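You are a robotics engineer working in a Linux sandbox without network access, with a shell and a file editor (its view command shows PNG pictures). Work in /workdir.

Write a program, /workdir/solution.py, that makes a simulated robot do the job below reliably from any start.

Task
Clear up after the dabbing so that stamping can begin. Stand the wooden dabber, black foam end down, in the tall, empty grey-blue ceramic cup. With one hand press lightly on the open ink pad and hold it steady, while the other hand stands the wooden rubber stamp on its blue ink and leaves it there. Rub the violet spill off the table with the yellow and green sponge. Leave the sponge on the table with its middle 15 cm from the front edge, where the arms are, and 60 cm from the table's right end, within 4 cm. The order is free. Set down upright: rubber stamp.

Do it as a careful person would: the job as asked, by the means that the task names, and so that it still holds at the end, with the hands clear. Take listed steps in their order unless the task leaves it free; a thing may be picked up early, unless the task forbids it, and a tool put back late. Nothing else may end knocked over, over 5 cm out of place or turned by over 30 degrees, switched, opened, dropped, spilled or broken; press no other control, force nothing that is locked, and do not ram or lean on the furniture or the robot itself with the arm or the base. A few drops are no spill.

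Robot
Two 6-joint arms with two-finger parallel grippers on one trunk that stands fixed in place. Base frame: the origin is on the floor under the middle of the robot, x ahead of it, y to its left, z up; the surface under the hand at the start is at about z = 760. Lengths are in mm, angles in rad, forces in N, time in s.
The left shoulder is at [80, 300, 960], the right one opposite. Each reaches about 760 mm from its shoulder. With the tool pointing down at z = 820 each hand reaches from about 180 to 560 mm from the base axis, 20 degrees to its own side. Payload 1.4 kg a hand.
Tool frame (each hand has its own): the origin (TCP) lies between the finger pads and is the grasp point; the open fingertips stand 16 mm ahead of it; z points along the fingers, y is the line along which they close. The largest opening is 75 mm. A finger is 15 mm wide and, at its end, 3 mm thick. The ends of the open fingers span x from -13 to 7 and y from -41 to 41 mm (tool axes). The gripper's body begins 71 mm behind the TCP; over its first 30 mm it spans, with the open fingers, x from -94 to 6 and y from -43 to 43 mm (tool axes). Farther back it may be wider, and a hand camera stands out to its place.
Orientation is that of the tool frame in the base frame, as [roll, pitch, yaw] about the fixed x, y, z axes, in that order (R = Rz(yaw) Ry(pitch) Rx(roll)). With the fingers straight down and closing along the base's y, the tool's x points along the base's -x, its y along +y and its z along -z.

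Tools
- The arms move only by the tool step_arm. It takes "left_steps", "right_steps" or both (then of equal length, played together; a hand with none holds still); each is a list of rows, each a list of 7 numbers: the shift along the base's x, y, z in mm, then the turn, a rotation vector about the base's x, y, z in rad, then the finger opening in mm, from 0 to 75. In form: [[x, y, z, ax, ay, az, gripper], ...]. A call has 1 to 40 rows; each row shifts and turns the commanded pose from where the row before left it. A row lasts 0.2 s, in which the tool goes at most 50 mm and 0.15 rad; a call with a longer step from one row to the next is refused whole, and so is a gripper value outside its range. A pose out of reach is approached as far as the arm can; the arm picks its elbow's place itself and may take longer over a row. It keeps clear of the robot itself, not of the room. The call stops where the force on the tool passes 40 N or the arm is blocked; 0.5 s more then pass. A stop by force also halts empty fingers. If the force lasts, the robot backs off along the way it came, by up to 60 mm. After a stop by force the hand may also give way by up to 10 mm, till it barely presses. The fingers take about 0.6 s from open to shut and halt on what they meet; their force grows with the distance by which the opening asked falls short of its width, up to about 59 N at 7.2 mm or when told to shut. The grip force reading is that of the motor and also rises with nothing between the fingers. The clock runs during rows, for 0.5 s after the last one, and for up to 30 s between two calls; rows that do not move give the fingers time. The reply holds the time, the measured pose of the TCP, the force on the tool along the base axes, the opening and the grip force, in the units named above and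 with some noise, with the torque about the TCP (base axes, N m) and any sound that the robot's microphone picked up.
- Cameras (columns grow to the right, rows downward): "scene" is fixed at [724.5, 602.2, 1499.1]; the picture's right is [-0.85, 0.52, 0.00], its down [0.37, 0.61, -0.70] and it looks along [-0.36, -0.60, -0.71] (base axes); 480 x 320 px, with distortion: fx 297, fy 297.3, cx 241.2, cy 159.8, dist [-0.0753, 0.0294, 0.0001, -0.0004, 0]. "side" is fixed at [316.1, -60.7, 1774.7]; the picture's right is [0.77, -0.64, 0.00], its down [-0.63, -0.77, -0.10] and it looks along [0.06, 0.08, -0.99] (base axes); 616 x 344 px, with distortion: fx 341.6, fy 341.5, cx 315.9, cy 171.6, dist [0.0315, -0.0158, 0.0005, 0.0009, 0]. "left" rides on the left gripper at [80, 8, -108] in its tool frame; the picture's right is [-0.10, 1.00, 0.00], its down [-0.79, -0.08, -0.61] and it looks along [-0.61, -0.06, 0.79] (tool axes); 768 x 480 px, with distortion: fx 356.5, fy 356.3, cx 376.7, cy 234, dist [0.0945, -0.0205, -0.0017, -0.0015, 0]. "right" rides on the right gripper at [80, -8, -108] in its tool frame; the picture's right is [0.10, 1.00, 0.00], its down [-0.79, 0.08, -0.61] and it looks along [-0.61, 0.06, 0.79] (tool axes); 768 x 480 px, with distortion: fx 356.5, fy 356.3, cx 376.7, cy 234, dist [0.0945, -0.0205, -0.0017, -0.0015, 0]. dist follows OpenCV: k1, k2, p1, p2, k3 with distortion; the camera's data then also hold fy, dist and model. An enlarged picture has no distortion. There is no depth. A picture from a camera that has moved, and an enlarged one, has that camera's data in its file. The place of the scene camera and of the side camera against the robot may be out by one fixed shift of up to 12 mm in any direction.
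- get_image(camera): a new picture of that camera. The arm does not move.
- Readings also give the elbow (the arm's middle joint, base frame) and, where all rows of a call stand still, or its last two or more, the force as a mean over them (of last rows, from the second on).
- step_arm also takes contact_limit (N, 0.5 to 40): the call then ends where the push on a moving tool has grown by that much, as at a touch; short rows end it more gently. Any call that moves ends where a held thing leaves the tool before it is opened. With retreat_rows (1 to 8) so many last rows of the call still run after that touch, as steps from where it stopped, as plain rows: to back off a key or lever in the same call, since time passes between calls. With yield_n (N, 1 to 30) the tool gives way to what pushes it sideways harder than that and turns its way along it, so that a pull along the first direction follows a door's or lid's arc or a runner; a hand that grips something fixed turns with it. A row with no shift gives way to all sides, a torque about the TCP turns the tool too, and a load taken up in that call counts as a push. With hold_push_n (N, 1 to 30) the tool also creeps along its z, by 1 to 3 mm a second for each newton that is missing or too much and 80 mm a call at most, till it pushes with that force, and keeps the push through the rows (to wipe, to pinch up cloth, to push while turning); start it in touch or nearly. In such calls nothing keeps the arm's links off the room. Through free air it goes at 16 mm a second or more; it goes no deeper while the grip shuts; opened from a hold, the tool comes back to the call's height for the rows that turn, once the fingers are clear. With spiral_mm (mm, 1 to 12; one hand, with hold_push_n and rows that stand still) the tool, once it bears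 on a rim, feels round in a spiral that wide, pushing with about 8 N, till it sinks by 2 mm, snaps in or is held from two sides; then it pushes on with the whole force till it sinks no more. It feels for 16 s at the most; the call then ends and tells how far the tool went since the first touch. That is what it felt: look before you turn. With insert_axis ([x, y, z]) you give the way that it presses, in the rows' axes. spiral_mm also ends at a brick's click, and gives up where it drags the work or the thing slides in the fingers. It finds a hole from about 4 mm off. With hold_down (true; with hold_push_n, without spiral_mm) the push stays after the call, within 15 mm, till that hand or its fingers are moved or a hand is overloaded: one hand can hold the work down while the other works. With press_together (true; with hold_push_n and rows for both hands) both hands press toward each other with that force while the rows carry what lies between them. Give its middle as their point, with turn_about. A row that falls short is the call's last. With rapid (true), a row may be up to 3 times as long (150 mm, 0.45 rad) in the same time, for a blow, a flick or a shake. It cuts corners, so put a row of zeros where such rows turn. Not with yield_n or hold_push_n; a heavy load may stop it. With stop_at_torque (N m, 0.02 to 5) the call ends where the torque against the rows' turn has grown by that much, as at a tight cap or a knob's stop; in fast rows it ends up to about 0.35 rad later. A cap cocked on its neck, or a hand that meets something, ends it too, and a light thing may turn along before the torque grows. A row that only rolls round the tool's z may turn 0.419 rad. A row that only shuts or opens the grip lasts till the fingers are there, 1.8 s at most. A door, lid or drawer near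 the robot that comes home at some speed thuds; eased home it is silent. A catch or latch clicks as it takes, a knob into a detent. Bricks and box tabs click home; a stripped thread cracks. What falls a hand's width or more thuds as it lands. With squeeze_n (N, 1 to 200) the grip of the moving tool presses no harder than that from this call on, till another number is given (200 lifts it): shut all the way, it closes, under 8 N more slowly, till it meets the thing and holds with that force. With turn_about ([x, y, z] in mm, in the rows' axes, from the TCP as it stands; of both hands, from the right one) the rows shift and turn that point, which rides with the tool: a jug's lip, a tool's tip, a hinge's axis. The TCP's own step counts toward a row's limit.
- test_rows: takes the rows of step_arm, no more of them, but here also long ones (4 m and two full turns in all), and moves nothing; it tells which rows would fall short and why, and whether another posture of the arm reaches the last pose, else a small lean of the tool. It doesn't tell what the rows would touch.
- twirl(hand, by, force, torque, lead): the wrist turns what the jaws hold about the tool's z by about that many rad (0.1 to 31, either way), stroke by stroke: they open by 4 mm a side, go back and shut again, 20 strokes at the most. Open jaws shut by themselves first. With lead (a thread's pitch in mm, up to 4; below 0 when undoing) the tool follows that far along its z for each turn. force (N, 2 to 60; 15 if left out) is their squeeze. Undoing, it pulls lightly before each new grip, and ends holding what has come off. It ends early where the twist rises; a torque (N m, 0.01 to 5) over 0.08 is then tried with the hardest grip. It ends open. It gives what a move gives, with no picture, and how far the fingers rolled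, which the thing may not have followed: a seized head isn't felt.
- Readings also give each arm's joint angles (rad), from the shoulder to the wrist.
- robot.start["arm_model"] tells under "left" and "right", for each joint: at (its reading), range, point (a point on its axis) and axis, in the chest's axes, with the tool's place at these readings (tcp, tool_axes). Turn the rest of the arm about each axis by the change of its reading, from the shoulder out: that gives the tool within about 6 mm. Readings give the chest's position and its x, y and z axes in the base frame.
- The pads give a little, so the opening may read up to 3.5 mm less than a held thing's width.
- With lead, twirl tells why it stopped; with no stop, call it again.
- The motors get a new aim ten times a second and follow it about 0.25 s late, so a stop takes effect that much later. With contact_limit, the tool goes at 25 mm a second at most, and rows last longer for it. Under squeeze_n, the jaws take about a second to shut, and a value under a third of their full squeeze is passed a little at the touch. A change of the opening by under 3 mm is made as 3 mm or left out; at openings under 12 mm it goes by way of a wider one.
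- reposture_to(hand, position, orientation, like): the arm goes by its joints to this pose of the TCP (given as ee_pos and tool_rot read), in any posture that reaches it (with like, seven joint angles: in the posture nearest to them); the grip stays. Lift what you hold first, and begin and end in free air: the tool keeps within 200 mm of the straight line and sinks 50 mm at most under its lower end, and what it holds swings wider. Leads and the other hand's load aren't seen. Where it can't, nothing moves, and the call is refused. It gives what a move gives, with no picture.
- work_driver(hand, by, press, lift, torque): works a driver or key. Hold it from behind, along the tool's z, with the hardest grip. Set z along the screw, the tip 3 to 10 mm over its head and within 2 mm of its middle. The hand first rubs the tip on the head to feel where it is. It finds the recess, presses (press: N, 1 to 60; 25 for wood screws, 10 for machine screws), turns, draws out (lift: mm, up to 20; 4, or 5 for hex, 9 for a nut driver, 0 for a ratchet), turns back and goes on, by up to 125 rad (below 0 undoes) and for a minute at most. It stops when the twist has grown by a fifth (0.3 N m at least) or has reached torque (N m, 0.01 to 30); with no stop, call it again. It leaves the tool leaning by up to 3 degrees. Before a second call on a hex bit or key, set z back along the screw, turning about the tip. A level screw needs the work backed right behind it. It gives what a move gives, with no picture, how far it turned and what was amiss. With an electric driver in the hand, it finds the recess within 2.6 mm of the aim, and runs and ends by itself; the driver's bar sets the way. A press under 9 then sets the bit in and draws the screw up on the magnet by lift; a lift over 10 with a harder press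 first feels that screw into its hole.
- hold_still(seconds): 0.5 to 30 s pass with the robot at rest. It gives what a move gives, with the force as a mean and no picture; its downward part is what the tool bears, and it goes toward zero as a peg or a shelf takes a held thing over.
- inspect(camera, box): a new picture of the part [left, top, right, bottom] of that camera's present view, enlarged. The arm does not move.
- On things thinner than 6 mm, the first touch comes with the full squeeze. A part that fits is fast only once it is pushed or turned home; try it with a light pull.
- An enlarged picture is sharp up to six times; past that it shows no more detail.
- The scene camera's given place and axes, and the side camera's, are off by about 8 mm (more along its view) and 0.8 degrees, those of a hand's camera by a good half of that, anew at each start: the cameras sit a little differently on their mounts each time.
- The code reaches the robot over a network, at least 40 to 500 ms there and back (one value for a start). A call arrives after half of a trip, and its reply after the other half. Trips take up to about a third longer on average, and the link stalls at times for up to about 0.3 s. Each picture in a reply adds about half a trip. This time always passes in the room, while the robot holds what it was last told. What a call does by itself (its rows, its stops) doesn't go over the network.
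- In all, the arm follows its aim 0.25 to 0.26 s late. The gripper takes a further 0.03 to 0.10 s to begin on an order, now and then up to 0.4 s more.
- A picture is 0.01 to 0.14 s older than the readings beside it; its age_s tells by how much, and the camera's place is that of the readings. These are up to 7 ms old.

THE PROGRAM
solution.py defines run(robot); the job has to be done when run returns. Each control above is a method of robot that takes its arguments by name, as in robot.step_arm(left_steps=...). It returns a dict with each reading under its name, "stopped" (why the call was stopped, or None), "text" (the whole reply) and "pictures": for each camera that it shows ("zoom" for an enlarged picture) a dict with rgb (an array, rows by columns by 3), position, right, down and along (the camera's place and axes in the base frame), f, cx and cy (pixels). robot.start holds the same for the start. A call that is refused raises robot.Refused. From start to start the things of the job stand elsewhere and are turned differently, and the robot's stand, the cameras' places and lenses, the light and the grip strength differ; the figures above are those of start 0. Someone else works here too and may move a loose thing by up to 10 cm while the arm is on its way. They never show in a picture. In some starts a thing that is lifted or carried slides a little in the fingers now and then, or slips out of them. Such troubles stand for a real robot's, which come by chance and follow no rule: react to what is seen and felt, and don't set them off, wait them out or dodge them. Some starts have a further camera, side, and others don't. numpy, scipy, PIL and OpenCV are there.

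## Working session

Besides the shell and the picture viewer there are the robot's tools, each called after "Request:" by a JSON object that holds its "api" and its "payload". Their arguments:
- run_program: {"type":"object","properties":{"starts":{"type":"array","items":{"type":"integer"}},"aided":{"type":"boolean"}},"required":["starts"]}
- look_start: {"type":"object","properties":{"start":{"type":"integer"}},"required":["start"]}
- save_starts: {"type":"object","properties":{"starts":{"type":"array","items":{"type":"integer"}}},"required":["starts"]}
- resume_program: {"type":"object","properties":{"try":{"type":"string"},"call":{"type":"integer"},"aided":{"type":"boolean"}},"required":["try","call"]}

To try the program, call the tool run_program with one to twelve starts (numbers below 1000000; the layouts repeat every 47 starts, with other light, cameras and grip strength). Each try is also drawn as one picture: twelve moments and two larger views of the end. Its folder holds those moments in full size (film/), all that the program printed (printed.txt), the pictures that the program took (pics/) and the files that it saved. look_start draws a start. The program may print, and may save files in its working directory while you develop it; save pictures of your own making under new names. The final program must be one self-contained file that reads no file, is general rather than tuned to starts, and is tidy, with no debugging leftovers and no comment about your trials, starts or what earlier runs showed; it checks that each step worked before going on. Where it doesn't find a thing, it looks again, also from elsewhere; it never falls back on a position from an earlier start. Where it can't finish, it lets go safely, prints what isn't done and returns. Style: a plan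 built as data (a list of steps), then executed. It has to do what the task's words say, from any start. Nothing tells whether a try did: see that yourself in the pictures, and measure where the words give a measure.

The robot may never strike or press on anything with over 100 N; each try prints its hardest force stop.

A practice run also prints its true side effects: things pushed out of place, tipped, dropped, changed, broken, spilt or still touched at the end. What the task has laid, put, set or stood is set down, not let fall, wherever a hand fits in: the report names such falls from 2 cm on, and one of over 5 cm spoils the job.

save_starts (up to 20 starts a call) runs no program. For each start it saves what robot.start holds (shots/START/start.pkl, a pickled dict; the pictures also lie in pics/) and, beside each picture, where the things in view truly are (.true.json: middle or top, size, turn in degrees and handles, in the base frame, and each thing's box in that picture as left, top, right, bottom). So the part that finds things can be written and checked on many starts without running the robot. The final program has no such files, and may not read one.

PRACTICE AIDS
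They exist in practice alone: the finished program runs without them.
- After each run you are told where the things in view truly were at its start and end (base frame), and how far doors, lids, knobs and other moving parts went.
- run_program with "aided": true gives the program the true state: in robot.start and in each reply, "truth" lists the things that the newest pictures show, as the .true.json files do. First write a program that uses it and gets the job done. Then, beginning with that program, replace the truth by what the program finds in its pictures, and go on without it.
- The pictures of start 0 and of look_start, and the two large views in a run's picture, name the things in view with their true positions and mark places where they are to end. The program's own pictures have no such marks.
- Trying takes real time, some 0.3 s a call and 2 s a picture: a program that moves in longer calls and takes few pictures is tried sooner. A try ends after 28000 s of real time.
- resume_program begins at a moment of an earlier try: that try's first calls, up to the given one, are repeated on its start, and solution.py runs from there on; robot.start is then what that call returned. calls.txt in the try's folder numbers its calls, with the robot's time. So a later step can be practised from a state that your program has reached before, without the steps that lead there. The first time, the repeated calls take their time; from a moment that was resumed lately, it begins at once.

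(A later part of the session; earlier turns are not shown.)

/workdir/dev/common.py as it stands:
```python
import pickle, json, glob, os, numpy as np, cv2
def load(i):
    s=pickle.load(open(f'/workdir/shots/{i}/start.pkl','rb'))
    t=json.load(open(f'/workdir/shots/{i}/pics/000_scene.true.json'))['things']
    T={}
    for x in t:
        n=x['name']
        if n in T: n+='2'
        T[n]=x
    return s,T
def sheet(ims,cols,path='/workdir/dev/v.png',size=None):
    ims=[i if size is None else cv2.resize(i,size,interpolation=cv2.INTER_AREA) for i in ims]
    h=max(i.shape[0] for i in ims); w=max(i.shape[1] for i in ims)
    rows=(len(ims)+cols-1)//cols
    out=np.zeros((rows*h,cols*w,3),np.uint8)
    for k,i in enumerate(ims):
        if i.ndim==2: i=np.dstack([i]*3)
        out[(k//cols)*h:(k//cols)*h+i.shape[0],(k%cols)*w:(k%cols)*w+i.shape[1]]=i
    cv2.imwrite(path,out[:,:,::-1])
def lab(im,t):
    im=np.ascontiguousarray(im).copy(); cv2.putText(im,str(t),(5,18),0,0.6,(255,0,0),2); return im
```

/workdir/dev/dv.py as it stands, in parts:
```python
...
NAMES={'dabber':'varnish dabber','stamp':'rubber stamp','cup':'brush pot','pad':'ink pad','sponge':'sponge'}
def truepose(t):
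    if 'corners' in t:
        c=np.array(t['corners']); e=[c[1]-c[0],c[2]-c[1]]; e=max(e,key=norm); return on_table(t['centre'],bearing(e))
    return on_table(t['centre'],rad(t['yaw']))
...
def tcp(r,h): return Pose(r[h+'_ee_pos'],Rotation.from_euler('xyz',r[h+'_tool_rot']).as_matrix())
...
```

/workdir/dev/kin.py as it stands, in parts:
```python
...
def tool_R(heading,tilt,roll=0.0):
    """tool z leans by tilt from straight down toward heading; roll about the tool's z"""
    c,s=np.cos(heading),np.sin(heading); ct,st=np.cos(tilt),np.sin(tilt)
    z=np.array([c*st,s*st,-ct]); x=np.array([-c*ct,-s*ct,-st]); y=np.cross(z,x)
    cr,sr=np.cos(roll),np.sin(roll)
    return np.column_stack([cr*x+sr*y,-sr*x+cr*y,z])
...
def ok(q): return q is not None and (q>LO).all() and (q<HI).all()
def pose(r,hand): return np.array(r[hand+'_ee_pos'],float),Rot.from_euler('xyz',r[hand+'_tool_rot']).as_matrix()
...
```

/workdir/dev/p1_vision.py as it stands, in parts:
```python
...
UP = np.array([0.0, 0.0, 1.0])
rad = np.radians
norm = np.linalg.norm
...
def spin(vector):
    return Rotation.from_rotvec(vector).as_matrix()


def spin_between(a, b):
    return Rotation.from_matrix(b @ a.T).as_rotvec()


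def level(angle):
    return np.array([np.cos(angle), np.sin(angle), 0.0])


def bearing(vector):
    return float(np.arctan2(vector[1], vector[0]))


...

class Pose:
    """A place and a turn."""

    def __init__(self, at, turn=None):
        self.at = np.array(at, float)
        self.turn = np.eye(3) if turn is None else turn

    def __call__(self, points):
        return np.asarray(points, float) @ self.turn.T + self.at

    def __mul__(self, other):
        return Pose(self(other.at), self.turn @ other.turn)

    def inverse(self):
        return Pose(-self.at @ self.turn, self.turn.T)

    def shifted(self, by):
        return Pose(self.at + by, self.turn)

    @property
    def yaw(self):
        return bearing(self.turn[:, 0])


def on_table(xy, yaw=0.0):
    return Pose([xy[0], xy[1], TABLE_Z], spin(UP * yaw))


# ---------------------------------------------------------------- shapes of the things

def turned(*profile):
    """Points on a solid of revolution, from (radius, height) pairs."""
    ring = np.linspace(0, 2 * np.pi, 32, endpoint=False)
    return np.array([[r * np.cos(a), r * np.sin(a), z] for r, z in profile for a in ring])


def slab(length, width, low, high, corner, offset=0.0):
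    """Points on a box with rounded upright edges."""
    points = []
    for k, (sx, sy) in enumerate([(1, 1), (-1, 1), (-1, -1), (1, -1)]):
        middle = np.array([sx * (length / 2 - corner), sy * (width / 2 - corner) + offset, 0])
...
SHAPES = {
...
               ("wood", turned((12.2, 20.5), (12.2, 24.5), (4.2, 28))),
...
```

```bash
cd /workdir/dev
python3 - <<'E'
s=open('p1_vision.py').read()
a=s.index('class Pose:'); b=s.index('def on_table')
s=s[:a]+'''class Pose:
    """A place and a turn, or a whole row of them."""

    def __init__(self, at, turn=None):
        at, turn = np.asarray(at, float), np.eye(3) if turn is None else turn
        count = np.broadcast_shapes(at.shape[:-1], turn.shape[:-2])
        self.at = np.broadcast_to(at, count + (3,))
        self.turn = np.broadcast_to(turn, count + (3, 3))

    @staticmethod
    def row(poses):
        return Pose(np.concatenate([p.at.reshape(-1, 3) for p in poses]),
                    np.concatenate([p.turn.reshape(-1, 3, 3) for p in poses]))

    def __len__(self):
        return len(self.at)

    def __getitem__(self, index):
        return Pose(self.at[index], self.turn[index])

    def __call__(self, points):
        points = np.asarray(points, float)
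        at = self.at if points.ndim == 1 else self.at[..., None, :]
        return points @ np.swapaxes(self.turn, -1, -2) + at

    def __mul__(self, other):
        return Pose((self.turn @ other.at[..., None])[..., 0] + self.at, self.turn @ other.turn)

    def inverse(self):
        back = np.swapaxes(self.turn, -1, -2)
        return Pose(-(back @ self.at[..., None])[..., 0], back)

    def shifted(self, by):
        return Pose(self.at + by, self.turn)

    @property
    def yaw(self):
        return bearing(self.turn[:, 0])


'''+s[b:]
s=s.replace('''    return Rotation.from_rotvec(vector).as_matrix()''','''    return Rotation.from_rotvec(np.array(vector, float)).as_matrix()''')
s=s.replace('''    return Rotation.from_matrix(b @ a.T).as_rotvec()''','''    return Rotation.from_matrix(b @ np.swapaxes(a, -1, -2)).as_rotvec()''')
s=s.replace('''    return np.array([np.cos(angle), np.sin(angle), 0.0])''','''    return np.stack([np.cos(angle), np.sin(angle), np.zeros_like(angle)], -1)''')
open('p1_vision.py','w').write(s)
E
cat > p2_arm.py <<'E'
from p1_vision import *


# ---------------------------------------------------------------- the arms' kinematics

SIDE = {"left": 1.0, "right": -1.0}
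OTHER = {"left": "right", "right": "left"}
UPPER_ARM, FOREARM, WRIST, HAND, TCP_OFFSET, ELBOW_OFFSET = 263.95, 252.2, 74.1, 166.1, 44.2, 0.2403
# Usable ranges of base yaw, shoulder, elbow, wrist pitch, wrist yaw and roll.
JOINT_LOW = np.array([-2.3, -1.2, 0.40, -1.5, -1.35, -2.02])
JOINT_HIGH = np.array([2.3, 2.0, 2.90, 1.5, 1.35, 2.02])


def aimed(heading, tilt, roll=0.0):
    """Tool turns whose z leans by tilt from straight down toward heading, then rolled about z."""
    angles = np.stack(np.broadcast_arrays(heading, np.pi - np.asarray(tilt), roll), -1)
    return Rotation.from_euler("ZYZ", angles).as_matrix()


def arm_base(hand):
    return np.array([60.0, 300.0 * SIDE[hand], 960.0])


def joints_for(hand, tools):
    """Joint angles, elbow up, for a row of tool poses; a pose too far away gets a straight elbow."""
    x, z = tools.turn[:, :, 0], tools.turn[:, :, 2]
    wrist = tools.at - HAND * z - TCP_OFFSET * x - arm_base(hand)
    yaw = np.arctan2(wrist[:, 1], wrist[:, 0])
    across = level(yaw + np.pi / 2)
    pitch = np.arctan2((z * level(yaw)).sum(1), z[:, 2]) % (2 * np.pi)
    out = norm(wrist[:, :2], axis=1) - 20 - WRIST * np.sin(pitch)
    rise = wrist[:, 2] - WRIST * np.cos(pitch)
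    bend = np.arccos(np.clip((out ** 2 + rise ** 2 - UPPER_ARM ** 2 - FOREARM ** 2)
                             / (2 * UPPER_ARM * FOREARM), -1, 1))
    shoulder = np.arctan2(out, rise) - np.arctan2(FOREARM * np.sin(bend), UPPER_ARM + FOREARM * np.cos(bend))
    elbow = bend + ELBOW_OFFSET
    unrolled = np.cos(pitch)[:, None] * level(yaw) - np.sin(pitch)[:, None] * UP
    roll = np.arctan2((x * np.cross(z, unrolled)).sum(1), (x * unrolled).sum(1))
    sideways = np.arcsin(np.clip((z * across).sum(1), -1, 1))
    return np.column_stack([yaw, shoulder, elbow, pitch - shoulder - elbow, sideways, roll])


def links_for(hand, joints):
    """The tool poses, and the shoulder, elbow, wrist and wrist motor, for a row of joint angles."""
    yaw, shoulder, elbow, wrist, sideways, roll = joints.T
    ahead = level(yaw)

    def along(angle):
        return np.sin(angle)[:, None] * ahead + np.cos(angle)[:, None] * UP

    pitch = shoulder + elbow + wrist
    points = [arm_base(hand) + 20 * ahead]
    points.append(points[-1] + UPPER_ARM * along(shoulder))
    points.append(points[-1] + FOREARM * along(shoulder + elbow - ELBOW_OFFSET))
    centre = points[-1] + WRIST * along(pitch)
    unrolled = along(pitch + np.pi / 2)
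    points.append(centre - 55 * unrolled)
    z = np.cos(sideways)[:, None] * along(pitch) + np.sin(sideways)[:, None] * level(yaw + np.pi / 2)
    x = np.cos(roll)[:, None] * unrolled + np.sin(roll)[:, None] * np.cross(z, unrolled)
    return Pose(centre + HAND * z + TCP_OFFSET * x, np.stack([x, np.cross(z, x), z], -1)), points


def joint_slack(joints):
    return np.minimum(joints - JOINT_LOW, JOINT_HIGH - joints).min(1)


# ---------------------------------------------------------------- keeping clear

def gripper_balls(opening):
    """Balls (x, y, z, radius in the tool frame) that fill the gripper; the fingertips come first."""
    sections = [(13.5, (4.5, -3), 1.2, 2.5), (3, (3.5, -5, -13), 2, 3.5), (-12, (2, -12, -26), 4, 5),
                (-28, (-2, -20, -42), 7, 9), (-46, (-6, -30, -55, -78), 11, 13),
                (-62, (-8, -32, -56, -80), 13, 14)]
    balls = [(x, sign * (opening / 2 + out), z, radius)
             for z, xs, out, radius in sections for x in xs for sign in (-1, 1)]
    balls += [(x, y, -74, 17) for x in (-10, -44, -78) for y in (-27, 0, 27)]
    balls += [(-44, 0, z, 33) for z in (-105, -135, -170)] + [(-80, 0, -98, 20)]
    balls += [(x, 0, -116, 8) for x in (5, 25, 45, 62)] + [(85, 0, -114, 22)]
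    return np.array(balls, float)


TIP_BALLS = 10


def arm_balls(hand, joints, opening):
    """The middles and radii of balls that fill an arm, for a row of joint angles."""
    tools, (shoulder, elbow, wrist, motor) = links_for(hand, joints)
    own = gripper_balls(opening)
    links = [motor, wrist, elbow, (shoulder + elbow) / 2] + [wrist + (elbow - wrist) * s for s in (0.25, 0.5, 0.75)]
    return (np.concatenate([tools(own[:, :3]), np.stack(links, 1)], 1),
            np.append(own[:, 3], [42, 48, 50, 45, 45, 45, 45]))


def solids_of(parts):
    """Each part as a box with rounded upright edges: (middle, half sizes, corner radius)."""
    solids = []
    for _, points in parts:
        middle, half = (points.max(0) + points.min(0)) / 2, np.ptp(points, axis=0) / 2
        spare = norm(half[:2]) - norm((points - middle)[:, :2], axis=1).max()
        solids.append((middle, half, min(spare / (np.sqrt(2) - 1), half[:2].min())))
    return solids


SOLIDS = {name: solids_of(parts) for name, parts in SHAPES.items()}
SOLIDS["chest"] = [(np.array([0.0, 0.0, 440.0]), np.array([110.0, 390.0, 440.0]), 0.0),
                   (np.array([0.0, 0.0, 1300.0]), np.array([45.0, 45.0, 450.0]), 45.0)]


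def distance_to(name, pose, points):
    """How far points lie from a thing."""
    local = (points - pose.at) @ pose.turn
    nearest = np.inf
    for middle, half, corner in SOLIDS[name]:
        off = np.abs(local - middle) - half
        flat = off[..., :2] + corner
        side = norm(np.maximum(flat, 0), axis=-1) + np.minimum(flat.max(-1), 0) - corner
        tall = off[..., 2]
        nearest = np.minimum(nearest, np.hypot(np.maximum(side, 0), np.maximum(tall, 0))
                             + np.minimum(np.maximum(side, tall), 0))
    return nearest


def shape_points(name, count=60):
    points = np.vstack([points for _, points in SHAPES[name]])
    return points[np.linspace(0, len(points) - 1, count).astype(int)]


def ball_gap(middles, radii, others):
    """The gap between each set of balls in a row and one other set."""
    square = ((middles ** 2).sum(-1)[..., None] + (others[0] ** 2).sum(-1) - 2 * middles @ others[0].T)
    return (np.sqrt(np.maximum(square, 0)) - others[1] - radii[:, None]).min((1, 2))
E
cat > t7.py <<'E'
from dv import *
from p2_arm import *
s,T=load(0)
for h in SIDE:
    H=Pose.row([tcp(s,h)]); q=joints_for(h,H); print(q.round(3), links_for(h,q)[0].at, H.at, aimed(0,0).round(2).tolist())
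import kin; print(np.abs(kin.tool_R(.3,.5,.7)-aimed(.3,.5,.7)).max())
def rate(hand,tools,opening,things,other=None):
    q=joints_for(hand,tools); sl=joint_slack(q); gap=np.full(len(q),-99.); ok=sl>0
    if ok.any():
        m,r=arm_balls(hand,q[ok],opening)
        g=(m[:,TIP_BALLS:,2]-r[TIP_BALLS:]-760).min(1)
        for n,p in things: g=np.minimum(g,(distance_to(n,p,m)-r).min(1))
        if other is not None: g=np.minimum(g,ball_gap(m,r,other))
        gap[ok]=g
    return sl,gap,q
th,hd=np.meshgrid(rad(np.arange(0,76,5)),rad(np.arange(-180,180,10)),indexing='ij')
for i in range(47):
    s,T=load(i); P={n:truepose(T[NAMES[n]]) for n in NAMES}
    out='%2d '%i
    for h in SIDE:
        R=aimed(hd.ravel(),th.ravel())
        def f(at,skip,g=35):
            sl,gap,q=rate(h,Pose(at,R),g,[(n,p) for n,p in P.items() if n not in skip]); return ((sl>.03)&(gap>12)).reshape(th.shape)
        a=f(P['dabber'].at+88*UP,['dabber']).any(1); b=(f(P['cup'].at+97*UP,['dabber','cup'])&f(P['cup'].at+200*UP,['dabber'])).any(1)
        t=np.degrees(th[a&b,0]); out+=' %s:%-7s'%(h[0],'%d-%d'%(t.min(),t.max()) if len(t) else '--')
    pad=P['pad']; ink=pad([0,-36,14])
    for h in SIDE:
        G=Pose(62*UP,aimed(hd.ravel(),th.ravel()))
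        sl,gap,_=rate(h,P['stamp']*G,55,[(n,p) for n,p in P.items() if n not in('stamp','dabber')]); pick=(sl>.03)&(gap>12)
        good=np.zeros(len(G),bool); any_=np.zeros(len(G),bool); best=None
        for k in(0,1):
            Y=Pose(ink,spin(UP*(pad.yaw+k*np.pi)))
            sl,gap,q=rate(h,Y*G,55,[('cup',P['cup'])]); sl2=joint_slack(joints_for(h,(Y*G).shifted(50*UP))); ok=(sl>.03)&(gap>12)&(sl2>0); good|=ok&pick; any_|=ok
        t=np.degrees(th.ravel()[good]); out+=' | st %s:%-7s'%(h[0],'%d-%d'%(t.min(),t.max()) if len(t) else ('relay' if any_.any() else '--'))
        o=OTHER[h]
        for nm,pts in (('lid',[(x,y,3) for x in(-35,0,35) for y in(25,40,55)]),('rim',[(x,y,16) for x in(-53,53) for y in(-70,-36,-5)]+[(0,-70,16)])):
            bg=-99
            for pt in pts:
                c=pad(pt); H,Th,Ro=np.meshgrid(bearing(c-arm_base(o))+rad([-40,-20,-10,0,10,20,40]),rad(np.arange(0,76,5)),rad(np.arange(-100,101,20)))
                R=aimed(H.ravel(),Th.ravel(),Ro.ravel()); tools=Pose(c+3*UP-R@[1,0,14],R)
                sl,gap,_=rate(o,tools,0,[('cup',P['cup'])]); 
                if (sl>.03).any(): bg=max(bg,gap[sl>.03].max())
            out+=' %s %3d'%(nm,bg)
    print(out)
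E
time python3 t7.py
```

```text
[[-0.007  0.467  1.623  1.054  0.006  0.006]] [[396.6 299.  886.2]] [[396.6 299.  886.2]] [[-1.0, 0.0, 0.0], [0.0, 1.0, 0.0], [-0.0, 0.0, -1.0]]
[[-0.006  0.467  1.628  1.04  -0.007 -0.006]] [[ 398.5 -303.5  884.5]] [[ 398.5 -303.5  884.5]] [[-1.0, 0.0, 0.0], [0.0, 1.0, 0.0], [-0.0, 0.0, -1.0]]
4.440892098500626e-16
 0  l:50-75   r:50-75   | st l:40-59   lid  22 rim  34 | st r:relay   lid  25 rim  38
 1  l:55-75   r:29-75   | st l:20-59   lid  25 rim  40 | st r:29-59   lid  25 rim  40
 2  l:50-75   r:29-75   | st l:29-59   lid  20 rim  35 | st r:relay   lid  23 rim  40
 3  l:70-75   r:45-75   | st l:25-59   lid -99 rim  31 | st r:--      lid  24 rim  40
 4  l:55-75   r:35-75   | st l:25-59   lid  21 rim  32 | st r:relay   lid  27 rim  40
 5  l:40-75   r:35-75   | st l:29-59   lid  14 rim  34 | st r:relay   lid  25 rim  40
 6  l:55-75   r:40-75   | st l:35-59   lid  24 rim  32 | st r:relay   lid  26 rim  39
 7  l:55-75   r:40-75   | st l:55-59   lid  21 rim  27 | st r:relay   lid  25 rim  35
 8  l:55-75   r:20-75   | st l:50-59   lid  25 rim  35 | st r:relay   lid  25 rim  37
 9  l:40-75   r:45-75   | st l:0-59    lid  14 rim  36 | st r:50-59   lid  27 rim  40
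10  l:--      r:59-75   | st l:50-59   lid  20 rim  29 | st r:--      lid  24 rim  37
11  l:59-75   r:55-75   | st l:40-59   lid  16 rim  34 | st r:relay   lid  25 rim  38
12  l:45-75   r:45-75   | st l:40-59   lid -30 rim  23 | st r:relay   lid  18 rim  38
13  l:55-75   r:50-75   | st l:25-59   lid  18 rim  37 | st r:relay   lid  27 rim  40
14  l:25-75   r:29-75   | st l:14-59   lid  20 rim  30 | st r:relay   lid  27 rim  40
15  l:65-75   r:20-75   | st l:25-59   lid  21 rim  39 | st r:relay   lid  26 rim  40
16  l:40-75   r:35-75   | st l:29-59   lid  13 rim  29 | st r:--      lid  24 rim  40
17  l:59-75   r:35-75   | st l:50-59   lid  12 rim  34 | st r:55-59   lid  19 rim  38
18  l:70-75   r:50-75   | st l:59-59   lid  18 rim  16 | st r:--      lid  24 rim  34
19  l:--      r:65-75   | st l:35-59   lid  18 rim  37 | st r:relay   lid  25 rim  39
20  l:40-75   r:35-75   | st l:0-59    lid  24 rim  37 | st r:59-59   lid  27 rim  40
21  l:55-75   r:29-75   | st l:50-59   lid  19 rim  27 | st r:--      lid  25 rim  35
22  l:45-75   r:14-75   | st l:29-59   lid  21 rim  39 | st r:relay   lid  26 rim  40
23  l:40-75   r:20-75   | st l:40-59   lid  19 rim  34 | st r:59-59   lid  26 rim  38
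24  l:45-75   r:35-75   | st l:50-59   lid  19 rim  27 | st r:--      lid  24 rim  37
25  l:70-75   r:55-75   | st l:14-59   lid  10 rim  32 | st r:relay   lid  25 rim  40
26  l:59-75   r:55-75   | st l:0-59    lid  22 rim  32 | st r:relay   lid  27 rim  40
27  l:59-75   r:45-75   | st l:0-59    lid  26 rim  39 | st r:relay   lid  27 rim  40
28  l:50-75   r:65-75   | st l:40-59   lid  18 rim  25 | st r:--      lid  27 rim  37
29  l:50-75   r:50-75   | st l:25-59   lid  20 rim  33 | st r:relay   lid  26 rim  40
30  l:45-75   r:35-75   | st l:0-59    lid  27 rim  40 | st r:59-59   lid  27 rim  40
31  l:50-75   r:40-75   | st l:0-59    lid  27 rim  36 | st r:relay   lid  27 rim  40
32  l:59-75   r:50-75   | st l:55-59   lid -99 rim  28 | st r:--      lid  21 rim  35
33  l:65-75   r:29-75   | st l:35-59   lid  21 rim  39 | st r:45-59   lid  24 rim  40
34  l:65-75   r:50-75   | st l:29-59   lid  22 rim  38 | st r:relay   lid  27 rim  40
35  l:25-75   r:65-75   | st l:45-59   lid  26 rim  38 | st r:relay   lid  26 rim  40
36  l:65-75   r:45-75   | st l:20-59   lid  20 rim  31 | st r:--      lid  27 rim  40
37  l:59-75   r:50-75   | st l:20-59   lid  25 rim  40 | st r:relay   lid  27 rim  40
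38  l:65-75   r:59-75   | st l:29-59   lid  24 rim  34 | st r:relay   lid  27 rim  39
39  l:70-75   r:70-75   | st l:0-59    lid  24 rim  40 | st r:45-59   lid  27 rim  40
40  l:55-75   r:40-75   | st l:40-59   lid  19 rim  34 | st r:relay   lid  26 rim  39
41  l:55-75   r:45-75   | st l:0-59    lid  21 rim  39 | st r:relay   lid  27 rim  40
42  l:40-75   r:29-75   | st l:40-59   lid  16 rim  29 | st r:--      lid  24 rim  38
43  l:50-75   r:40-75   | st l:29-59   lid  18 rim  36 | st r:relay   lid  26 rim  40
44  l:75-75   r:59-75   | st l:50-59   lid  16 rim  23 | st r:--      lid  25 rim  35
45  l:40-75   r:29-75   | st l:29-59   lid  20 rim  29 | st r:--      lid  26 rim  40
46  l:65-75   r:35-75   | st l:45-59   lid  25 rim  37 | st r:relay   lid  26 rim  37
real	0m14.713s
user	0m13.920s
sys	0m0.816s
```

```bash
cd /workdir; cat dev/p1_vision.py
```

```text
import cv2
import numpy as np
from scipy.spatial.transform import Rotation

TABLE_Z = 760.0
UP = np.array([0.0, 0.0, 1.0])
rad = np.radians
norm = np.linalg.norm


# ---------------------------------------------------------------- geometry

def spin(vector):
    return Rotation.from_rotvec(np.array(vector, float)).as_matrix()


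def spin_between(a, b):
    return Rotation.from_matrix(b @ np.swapaxes(a, -1, -2)).as_rotvec()


def level(angle):
    return np.stack([np.cos(angle), np.sin(angle), np.zeros_like(angle)], -1)


def bearing(vector):
    return float(np.arctan2(vector[1], vector[0]))


def wrap(angle, period=2 * np.pi):
    return (angle + period / 2) % period - period / 2


class Pose:
    """A place and a turn, or a whole row of them."""

    def __init__(self, at, turn=None):
        at, turn = np.asarray(at, float), np.eye(3) if turn is None else turn
        count = np.broadcast_shapes(at.shape[:-1], turn.shape[:-2])
        self.at = np.broadcast_to(at, count + (3,))
        self.turn = np.broadcast_to(turn, count + (3, 3))

    @staticmethod
    def row(poses):
        return Pose(np.concatenate([p.at.reshape(-1, 3) for p in poses]),
                    np.concatenate([p.turn.reshape(-1, 3, 3) for p in poses]))

    def __len__(self):
        return len(self.at)

    def __getitem__(self, index):
        return Pose(self.at[index], self.turn[index])

    def __call__(self, points):
        points = np.asarray(points, float)
        at = self.at if points.ndim == 1 else self.at[..., None, :]
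        return points @ np.swapaxes(self.turn, -1, -2) + at

    def __mul__(self, other):
        return Pose((self.turn @ other.at[..., None])[..., 0] + self.at, self.turn @ other.turn)

    def inverse(self):
        back = np.swapaxes(self.turn, -1, -2)
        return Pose(-(back @ self.at[..., None])[..., 0], back)

    def shifted(self, by):
        return Pose(self.at + by, self.turn)

    @property
    def yaw(self):
        return bearing(self.turn[:, 0])


def on_table(xy, yaw=0.0):
    return Pose([xy[0], xy[1], TABLE_Z], spin(UP * yaw))


# ---------------------------------------------------------------- shapes of the things

def turned(*profile):
    """Points on a solid of revolution, from (radius, height) pairs."""
    ring = np.linspace(0, 2 * np.pi, 32, endpoint=False)
    return np.array([[r * np.cos(a), r * np.sin(a), z] for r, z in profile for a in ring])


def slab(length, width, low, high, corner, offset=0.0):
    """Points on a box with rounded upright edges."""
    points = []
    for k, (sx, sy) in enumerate([(1, 1), (-1, 1), (-1, -1), (1, -1)]):
        middle = np.array([sx * (length / 2 - corner), sy * (width / 2 - corner) + offset, 0])
        for angle in np.linspace(k, k + 1, 5) * np.pi / 2:
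            points += [middle + corner * level(angle) + z * UP for z in (low, high)]
    return np.array(points)


# Each thing is a list of convex parts with a colour; later parts cover earlier ones.
SHAPES = {
    "dabber": [("dark", turned((12.5, 0), (12.5, 20.5))),
               ("wood", turned((12.2, 20.5), (12.2, 24.5), (4.2, 28))),
               ("wood", turned((4.2, 28), (4.2, 100)))],
    "stamp": [("wood", np.vstack([slab(62, 32, 6, 16, 2), slab(59, 29, 4, 18, 1)])),
              ("wood", turned((8.5, 18), (7, 36))),
              ("wood", turned((7, 36), (15, 56), (15.7, 62), (14.5, 70), (7, 78)))],
    "cup": [("slate", turned((35, 0), (35, 95)))],
    "pad": [("case", slab(110, 70, 0, 8, 3, 37)),
            ("case", slab(110, 72, 0, 16, 3, -36)),
            ("ink", slab(98, 60, 14, 14, 2, -36))],
    "sponge": [("foam", slab(90, 60, 0, 32, 7)),
               ("green", slab(90, 60, 25, 32, 7))],
}

# Hue (middle, half range, degrees) and full strength in white-balanced log chroma.
HUES = {"wood": (-55, 14, 0.19), "slate": (140, 22, 0.08), "ink": (122, 18, 0.22),
        "green": (-146, 25, 0.15), "foam": (-115, 50, 0.15), "violet": (50, 28, 0.12)}


# ---------------------------------------------------------------- pictures

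def ramp(value, low, high):
    return np.clip((value - low) / (high - low), 0, 1)


def white_of(rgb):
    """The colour of the white surfaces that fill most of a whole picture."""
    pixels = cv2.resize(rgb, None, fx=0.25, fy=0.25, interpolation=cv2.INTER_AREA)
    pixels = pixels.reshape(-1, 3).astype(np.float32)
    pixels = pixels[pixels.max(1) < 252]
    light = pixels.mean(1)
    return np.median(pixels[light >= np.percentile(light, 60)], 0)


class View:
    """A picture with its camera, and maps of how much each pixel is of each colour."""

    def __init__(self, picture, white=None):
        self.rgb = picture["rgb"]
        self.size = np.array(self.rgb.shape[1::-1])
        self.eye = Pose(picture["position"],
                        np.column_stack([picture[k] for k in ("right", "down", "along")]))
        self.focal = np.array([picture["f"], picture.get("fy", picture["f"])])
        self.centre = np.array([picture["cx"], picture["cy"]])
        self.dist = np.array(picture.get("dist", np.zeros(5)), float)
        self.white = white_of(self.rgb) if white is None else white
        self.open = np.ones(self.rgb.shape[:2], np.float32)
        smooth = cv2.GaussianBlur(self.rgb.astype(np.float32), (0, 0), 0.8)
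        self.tone = np.log((smooth + 6) / (self.white + 6)).astype(np.float32)
        red, green, blue = np.moveaxis(self.tone, 2, 0)
        self.hue = np.degrees(np.arctan2(blue - green, red - green))
        self.chroma = np.hypot(red - green, blue - green)
        self.light = np.exp(self.tone.mean(2))
        self.maps = {}

    def colour(self, name):
        if name not in self.maps:
            if name == "dark":
                value = ramp(self.light, 0.66, 0.42) * ramp(self.chroma, 0.24, 0.14)
            elif name == "case":
                value = np.maximum(ramp(self.light, 0.72, 0.45), self.colour("ink"))
            else:
                middle, spread, strength = HUES[name]
                off = np.abs(wrap(self.hue - middle, 360))
                value = ramp(off, spread + 6, spread - 2) * ramp(self.chroma * self.light, 0.2 * strength, strength)
            self.maps[name] = value.astype(np.float32)
        return self.maps[name]

    def project(self, points):
        local = (np.asarray(points, float) - self.eye.at) @ self.eye.turn
        flat = np.clip(local[..., :2] / np.maximum(local[..., 2:], 5.0), -1.6, 1.6)
        x, y = flat[..., 0], flat[..., 1]
        k1, k2, p1, p2, k3 = self.dist
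        r2 = x * x + y * y
        gain = 1 + r2 * (k1 + r2 * (k2 + r2 * k3))
        bent = np.stack([x * gain + 2 * p1 * x * y + p2 * (r2 + 2 * x * x),
                         y * gain + p1 * (r2 + 2 * y * y) + 2 * p2 * x * y], -1)
        return bent * self.focal + self.centre

    def rays(self, pixels):
        flat = ((np.asarray(pixels, float) - self.centre) / self.focal).reshape(-1, 1, 2)
        flat = cv2.undistortPoints(flat, np.eye(3), self.dist).reshape(-1, 2)
        rays = np.column_stack([flat, np.ones(len(flat))]) @ self.eye.turn.T
        return rays / norm(rays, axis=1, keepdims=True)

    def ground(self, pixels, height=0.0):
        """Where the pixels' rays meet a level plane above the table."""
        rays = self.rays(pixels)
        return self.eye.at + rays * (TABLE_Z + height - self.eye.at[2]) / np.minimum(rays[:, 2:], -0.02)

    def sample(self, image, pixels):
        pixels = np.asarray(pixels, np.float32)
        rows = pixels.reshape(len(pixels), -1, 2)
        values = cv2.remap(image, rows[..., 0], rows[..., 1], cv2.INTER_LINEAR)
        return values.reshape(pixels.shape[:-1] + image.shape[2:])

    def scale(self, point):
        """Pixels to a millimetre at a point."""
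        return self.focal[0] / max((point - self.eye.at) @ self.eye.turn[:, 2], 30.0)


# ---------------------------------------------------------------- fitting a shape to a picture

def outline(view, parts, pose, spacing):
    """Points along the visible outline of each part: (colour, own points, outward normals)."""
    pixels = [view.project(pose(points)).astype(np.float32) for _, points in parts]
    hulls = [cv2.convexHull(p, returnPoints=False).ravel() for p in pixels]
    result = []
    for i, (colour, points) in enumerate(parts):
        ring = np.append(hulls[i], hulls[i][0])
        steps = np.diff(pixels[i][ring], axis=0)
        lengths = norm(steps, axis=1) + 1e-6
        ends = np.cumsum(lengths)
        marks = np.arange(spacing / 2, ends[-1], max(spacing, ends[-1] / 150))
        k = np.searchsorted(ends, marks)
        share = ((ends[k] - marks) / lengths[k])[:, None]
        own = points[ring[k]] * share + points[ring[k + 1]] * (1 - share)
        normals = np.column_stack([steps[k, 1], -steps[k, 0]]) / lengths[k, None]
        outside = view.project(pose(own)) + normals
        keep = np.ones(len(own), bool)
        for j, (other, _) in enumerate(parts):
            if j > i or (j < i and other == colour):
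                hull = pixels[j][hulls[j]]
                keep &= np.array([cv2.pointPolygonTest(hull, tuple(p), True) < -0.5 for p in outside], bool)
        if keep.any():
            result.append((colour, own[keep], normals[keep]))
    return result


def find_edges(view, colour, pixels, normals, reach):
    """For each outline point, how far along its normal the colour ends, and how clearly."""
    side = 3
    offsets = np.arange(-reach - side, reach + side + 1)
    lines = pixels[:, None] + offsets[:, None] * normals[:, None]
    values = view.sample(view.colour(colour), lines)
    shown = view.sample(view.open, lines)
    kernel = np.array([[1.0] * side + [0.0] + [-1.0] * side], np.float32) / side
    steps = cv2.filter2D(values, -1, kernel)[:, side:-side]
    steps *= cv2.erode(shown, np.ones((1, 2 * side + 1), np.uint8))[:, side:-side] > 0.99
    offsets = offsets[side:-side]
    best = np.argmax(steps * (1 - 0.4 * np.abs(offsets) / reach), axis=1)
    clear = steps[np.arange(len(best)), best]
    near = offsets[best][:, None] + np.arange(-3.0, 3.01, 0.5)
    tones = np.exp(view.sample(view.tone, pixels[:, None] + near[..., None] * normals[:, None]))
    change = tones[:, -1] - tones[:, 0]
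    slope = np.maximum(np.einsum("ijk,ik->ij", np.diff(tones, axis=1), change), 0) ** 2 + 1e-12
    exact = (slope * (near[:, 1:] - 0.25)).sum(1) / slope.sum(1)
    return exact, ramp(clear, 0.15, 0.5)


def fit_outline(view, parts, pose, prior, reaches=(10, 6, 4, 3, 3)):
    """Moves a shape till its outline lies on the picture's edges; prior(pose) gives further residuals."""
    middle = np.vstack([points for _, points in parts]).mean(0)

    def nudged(base, by):
        turn = spin(by[3:]) @ base.turn
        return Pose(base(middle) + by[:3] - turn @ middle, turn)

    nudges = np.diag([0.2] * 3 + [0.002] * 3)
    for reach in reaches:
        found = []
        for colour, own, normals in outline(view, parts, pose, 3.0):
            pixels = view.project(pose(own))
            shift, clear = find_edges(view, colour, pixels, normals, reach)
            found.append((own, normals, pixels + shift[:, None] * normals, clear))
        if not found:
            break
        own, normals, edges, clear = (np.concatenate(x) for x in zip(*found))
        trust = clear * min(1.0, 40 / max(clear.sum(), 1))

        def errors(p):
            return ((view.project(p(own)) - edges) * normals).sum(1)

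        for _ in range(3):
            weight = np.sqrt(trust / (1 + (errors(pose) / (0.3 * reach)) ** 2)) / (0.2 * reach)

            def residuals(p):
                return np.concatenate([weight * errors(p), prior(p)])

            now = residuals(pose)
            slopes = np.column_stack([residuals(nudged(pose, n)) - now for n in nudges])
            step = np.linalg.lstsq(np.vstack([slopes, 0.003 * np.eye(6)]),
                                   np.append(-now, np.zeros(6)), rcond=None)[0]
            pose = nudged(pose, nudges @ step)
    return pose


def agreement(view, parts, pose):
    """How well the picture shows a shape at a pose (0 to 1), and how much of it is in view."""
    gap = np.clip(2.5 * view.scale(pose.at), 1.0, 3.0)
    scores, shown = {}, []
    for colour, own, normals in outline(view, parts, pose, 2.0):
        pairs = view.project(pose(own))[:, None] + np.array([-gap, gap + 0.5])[:, None] * normals[:, None]
        inside, outside = view.sample(view.colour(colour), pairs).T
        seen = view.sample(view.open, pairs).min(1) > 0.99
        scores.setdefault(colour, []).extend(ramp(inside - outside, 0.05, 0.45)[seen])
        shown.extend(seen)
    means = [np.mean(s) if len(s) > 3 else 0.5 for s in scores.values()]
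    if not shown:
        return 0.0, 0.0
    return float(0.5 * np.mean(means) + 0.5 * np.min(means)), float(np.mean(shown))


def slide_shape(view, parts, pose, span):
    """Slides a shape over the picture by up to span pixels; gives the best overlap and its pose."""
    pixels = [view.project(pose(points)) for _, points in parts]
    every = np.vstack(pixels)
    shrink = max(1.0, np.ptp(every, axis=0).max() / 44)
    corner = every.min(0) - 4 * shrink
    size = np.ceil(np.ptp(every, axis=0) / shrink).astype(int) + 9
    margin = int(np.ceil(span / shrink))
    warp = np.array([[shrink, 0, corner[0] - margin * shrink], [0, shrink, corner[1] - margin * shrink]])
    total = 0.0
    colours = list(dict.fromkeys(colour for colour, _ in parts))
    for colour in colours:
        mask = np.zeros(size[::-1], np.uint8)
        for (other, _), p in zip(parts, pixels):
            if other == colour or (colour, other) == ("dark", "wood"):
                hull = cv2.convexHull(np.round((p - corner) / shrink * 16).astype(np.int32))
                cv2.fillConvexPoly(mask, hull, 255 * (other == colour), cv2.LINE_8, 4)
        inner = (mask > 0).astype(np.float32)
        ring = cv2.dilate(inner, np.ones((7, 7), np.uint8)) - inner
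        window = cv2.warpAffine(view.colour(colour) * view.open, warp, tuple(size + 2 * margin),
                                flags=cv2.INTER_LINEAR | cv2.WARP_INVERSE_MAP)
        kernel = inner / max(inner.sum(), 1) - 0.8 * ring / max(ring.sum(), 1)
        total = total + cv2.matchTemplate(window, kernel, cv2.TM_CCORR) / len(colours)
    _, best, _, place = cv2.minMaxLoc(total)
    middle = pose(np.vstack([points for _, points in parts]).mean(0))
    old = view.project(middle)
    rays = view.rays([old, old + (np.array(place) - margin) * shrink])
    return best, pose.shifted((rays[1] - rays[0]) * norm(middle - view.eye.at))


# ---------------------------------------------------------------- the fingers in a hand's picture

# Sections of a finger along the tool's z: (z, far side in x, thickness).
FINGER = [(15.5, -5, 2.5), (5, -14.5, 4.0), (-14, -27.5, 7.7), (-35, -41, 17.3), (-52, -52, 22.3)]


def finger_parts(opening):
    parts = []
    for sign in (-1, 1):
        sections = [[[7, sign * opening / 2, z], [7, sign * (opening / 2 + thick), z],
                     [far, sign * opening / 2, z]] for z, far, thick in FINGER]
        parts += [("dark", np.array(a + b, float)) for a, b in zip(sections, sections[1:])]
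    return parts


def hide(view, parts, pose, border=3):
    """Marks what a shape covers as not seen."""
    for _, points in parts:
        hull = cv2.convexHull(np.round(view.project(pose(points))).astype(np.int32))
        cv2.fillConvexPoly(view.open, hull, 0.0)
        cv2.polylines(view.open, [hull], True, 0.0, 2 * border)


def measure_mount(view, tool, opening):
    """Where a hand's camera sits on the tool, judged from the fingers; None if they are not clear."""
    parts = finger_parts(opening)
    view.open[int(0.7 * view.size[1]):] = 0

    def prior(pose):
        return np.append(spin_between(tool.turn, pose.turn) / 0.003, (pose.at - tool.at) / 12)

    pose = fit_outline(view, parts, tool, prior, (30, 20, 12, 8, 5, 3, 3))
    if agreement(view, parts, pose)[0] < 0.5 or norm(pose.at - tool.at) > 24:
        return None
    return pose.inverse() * view.eye
```

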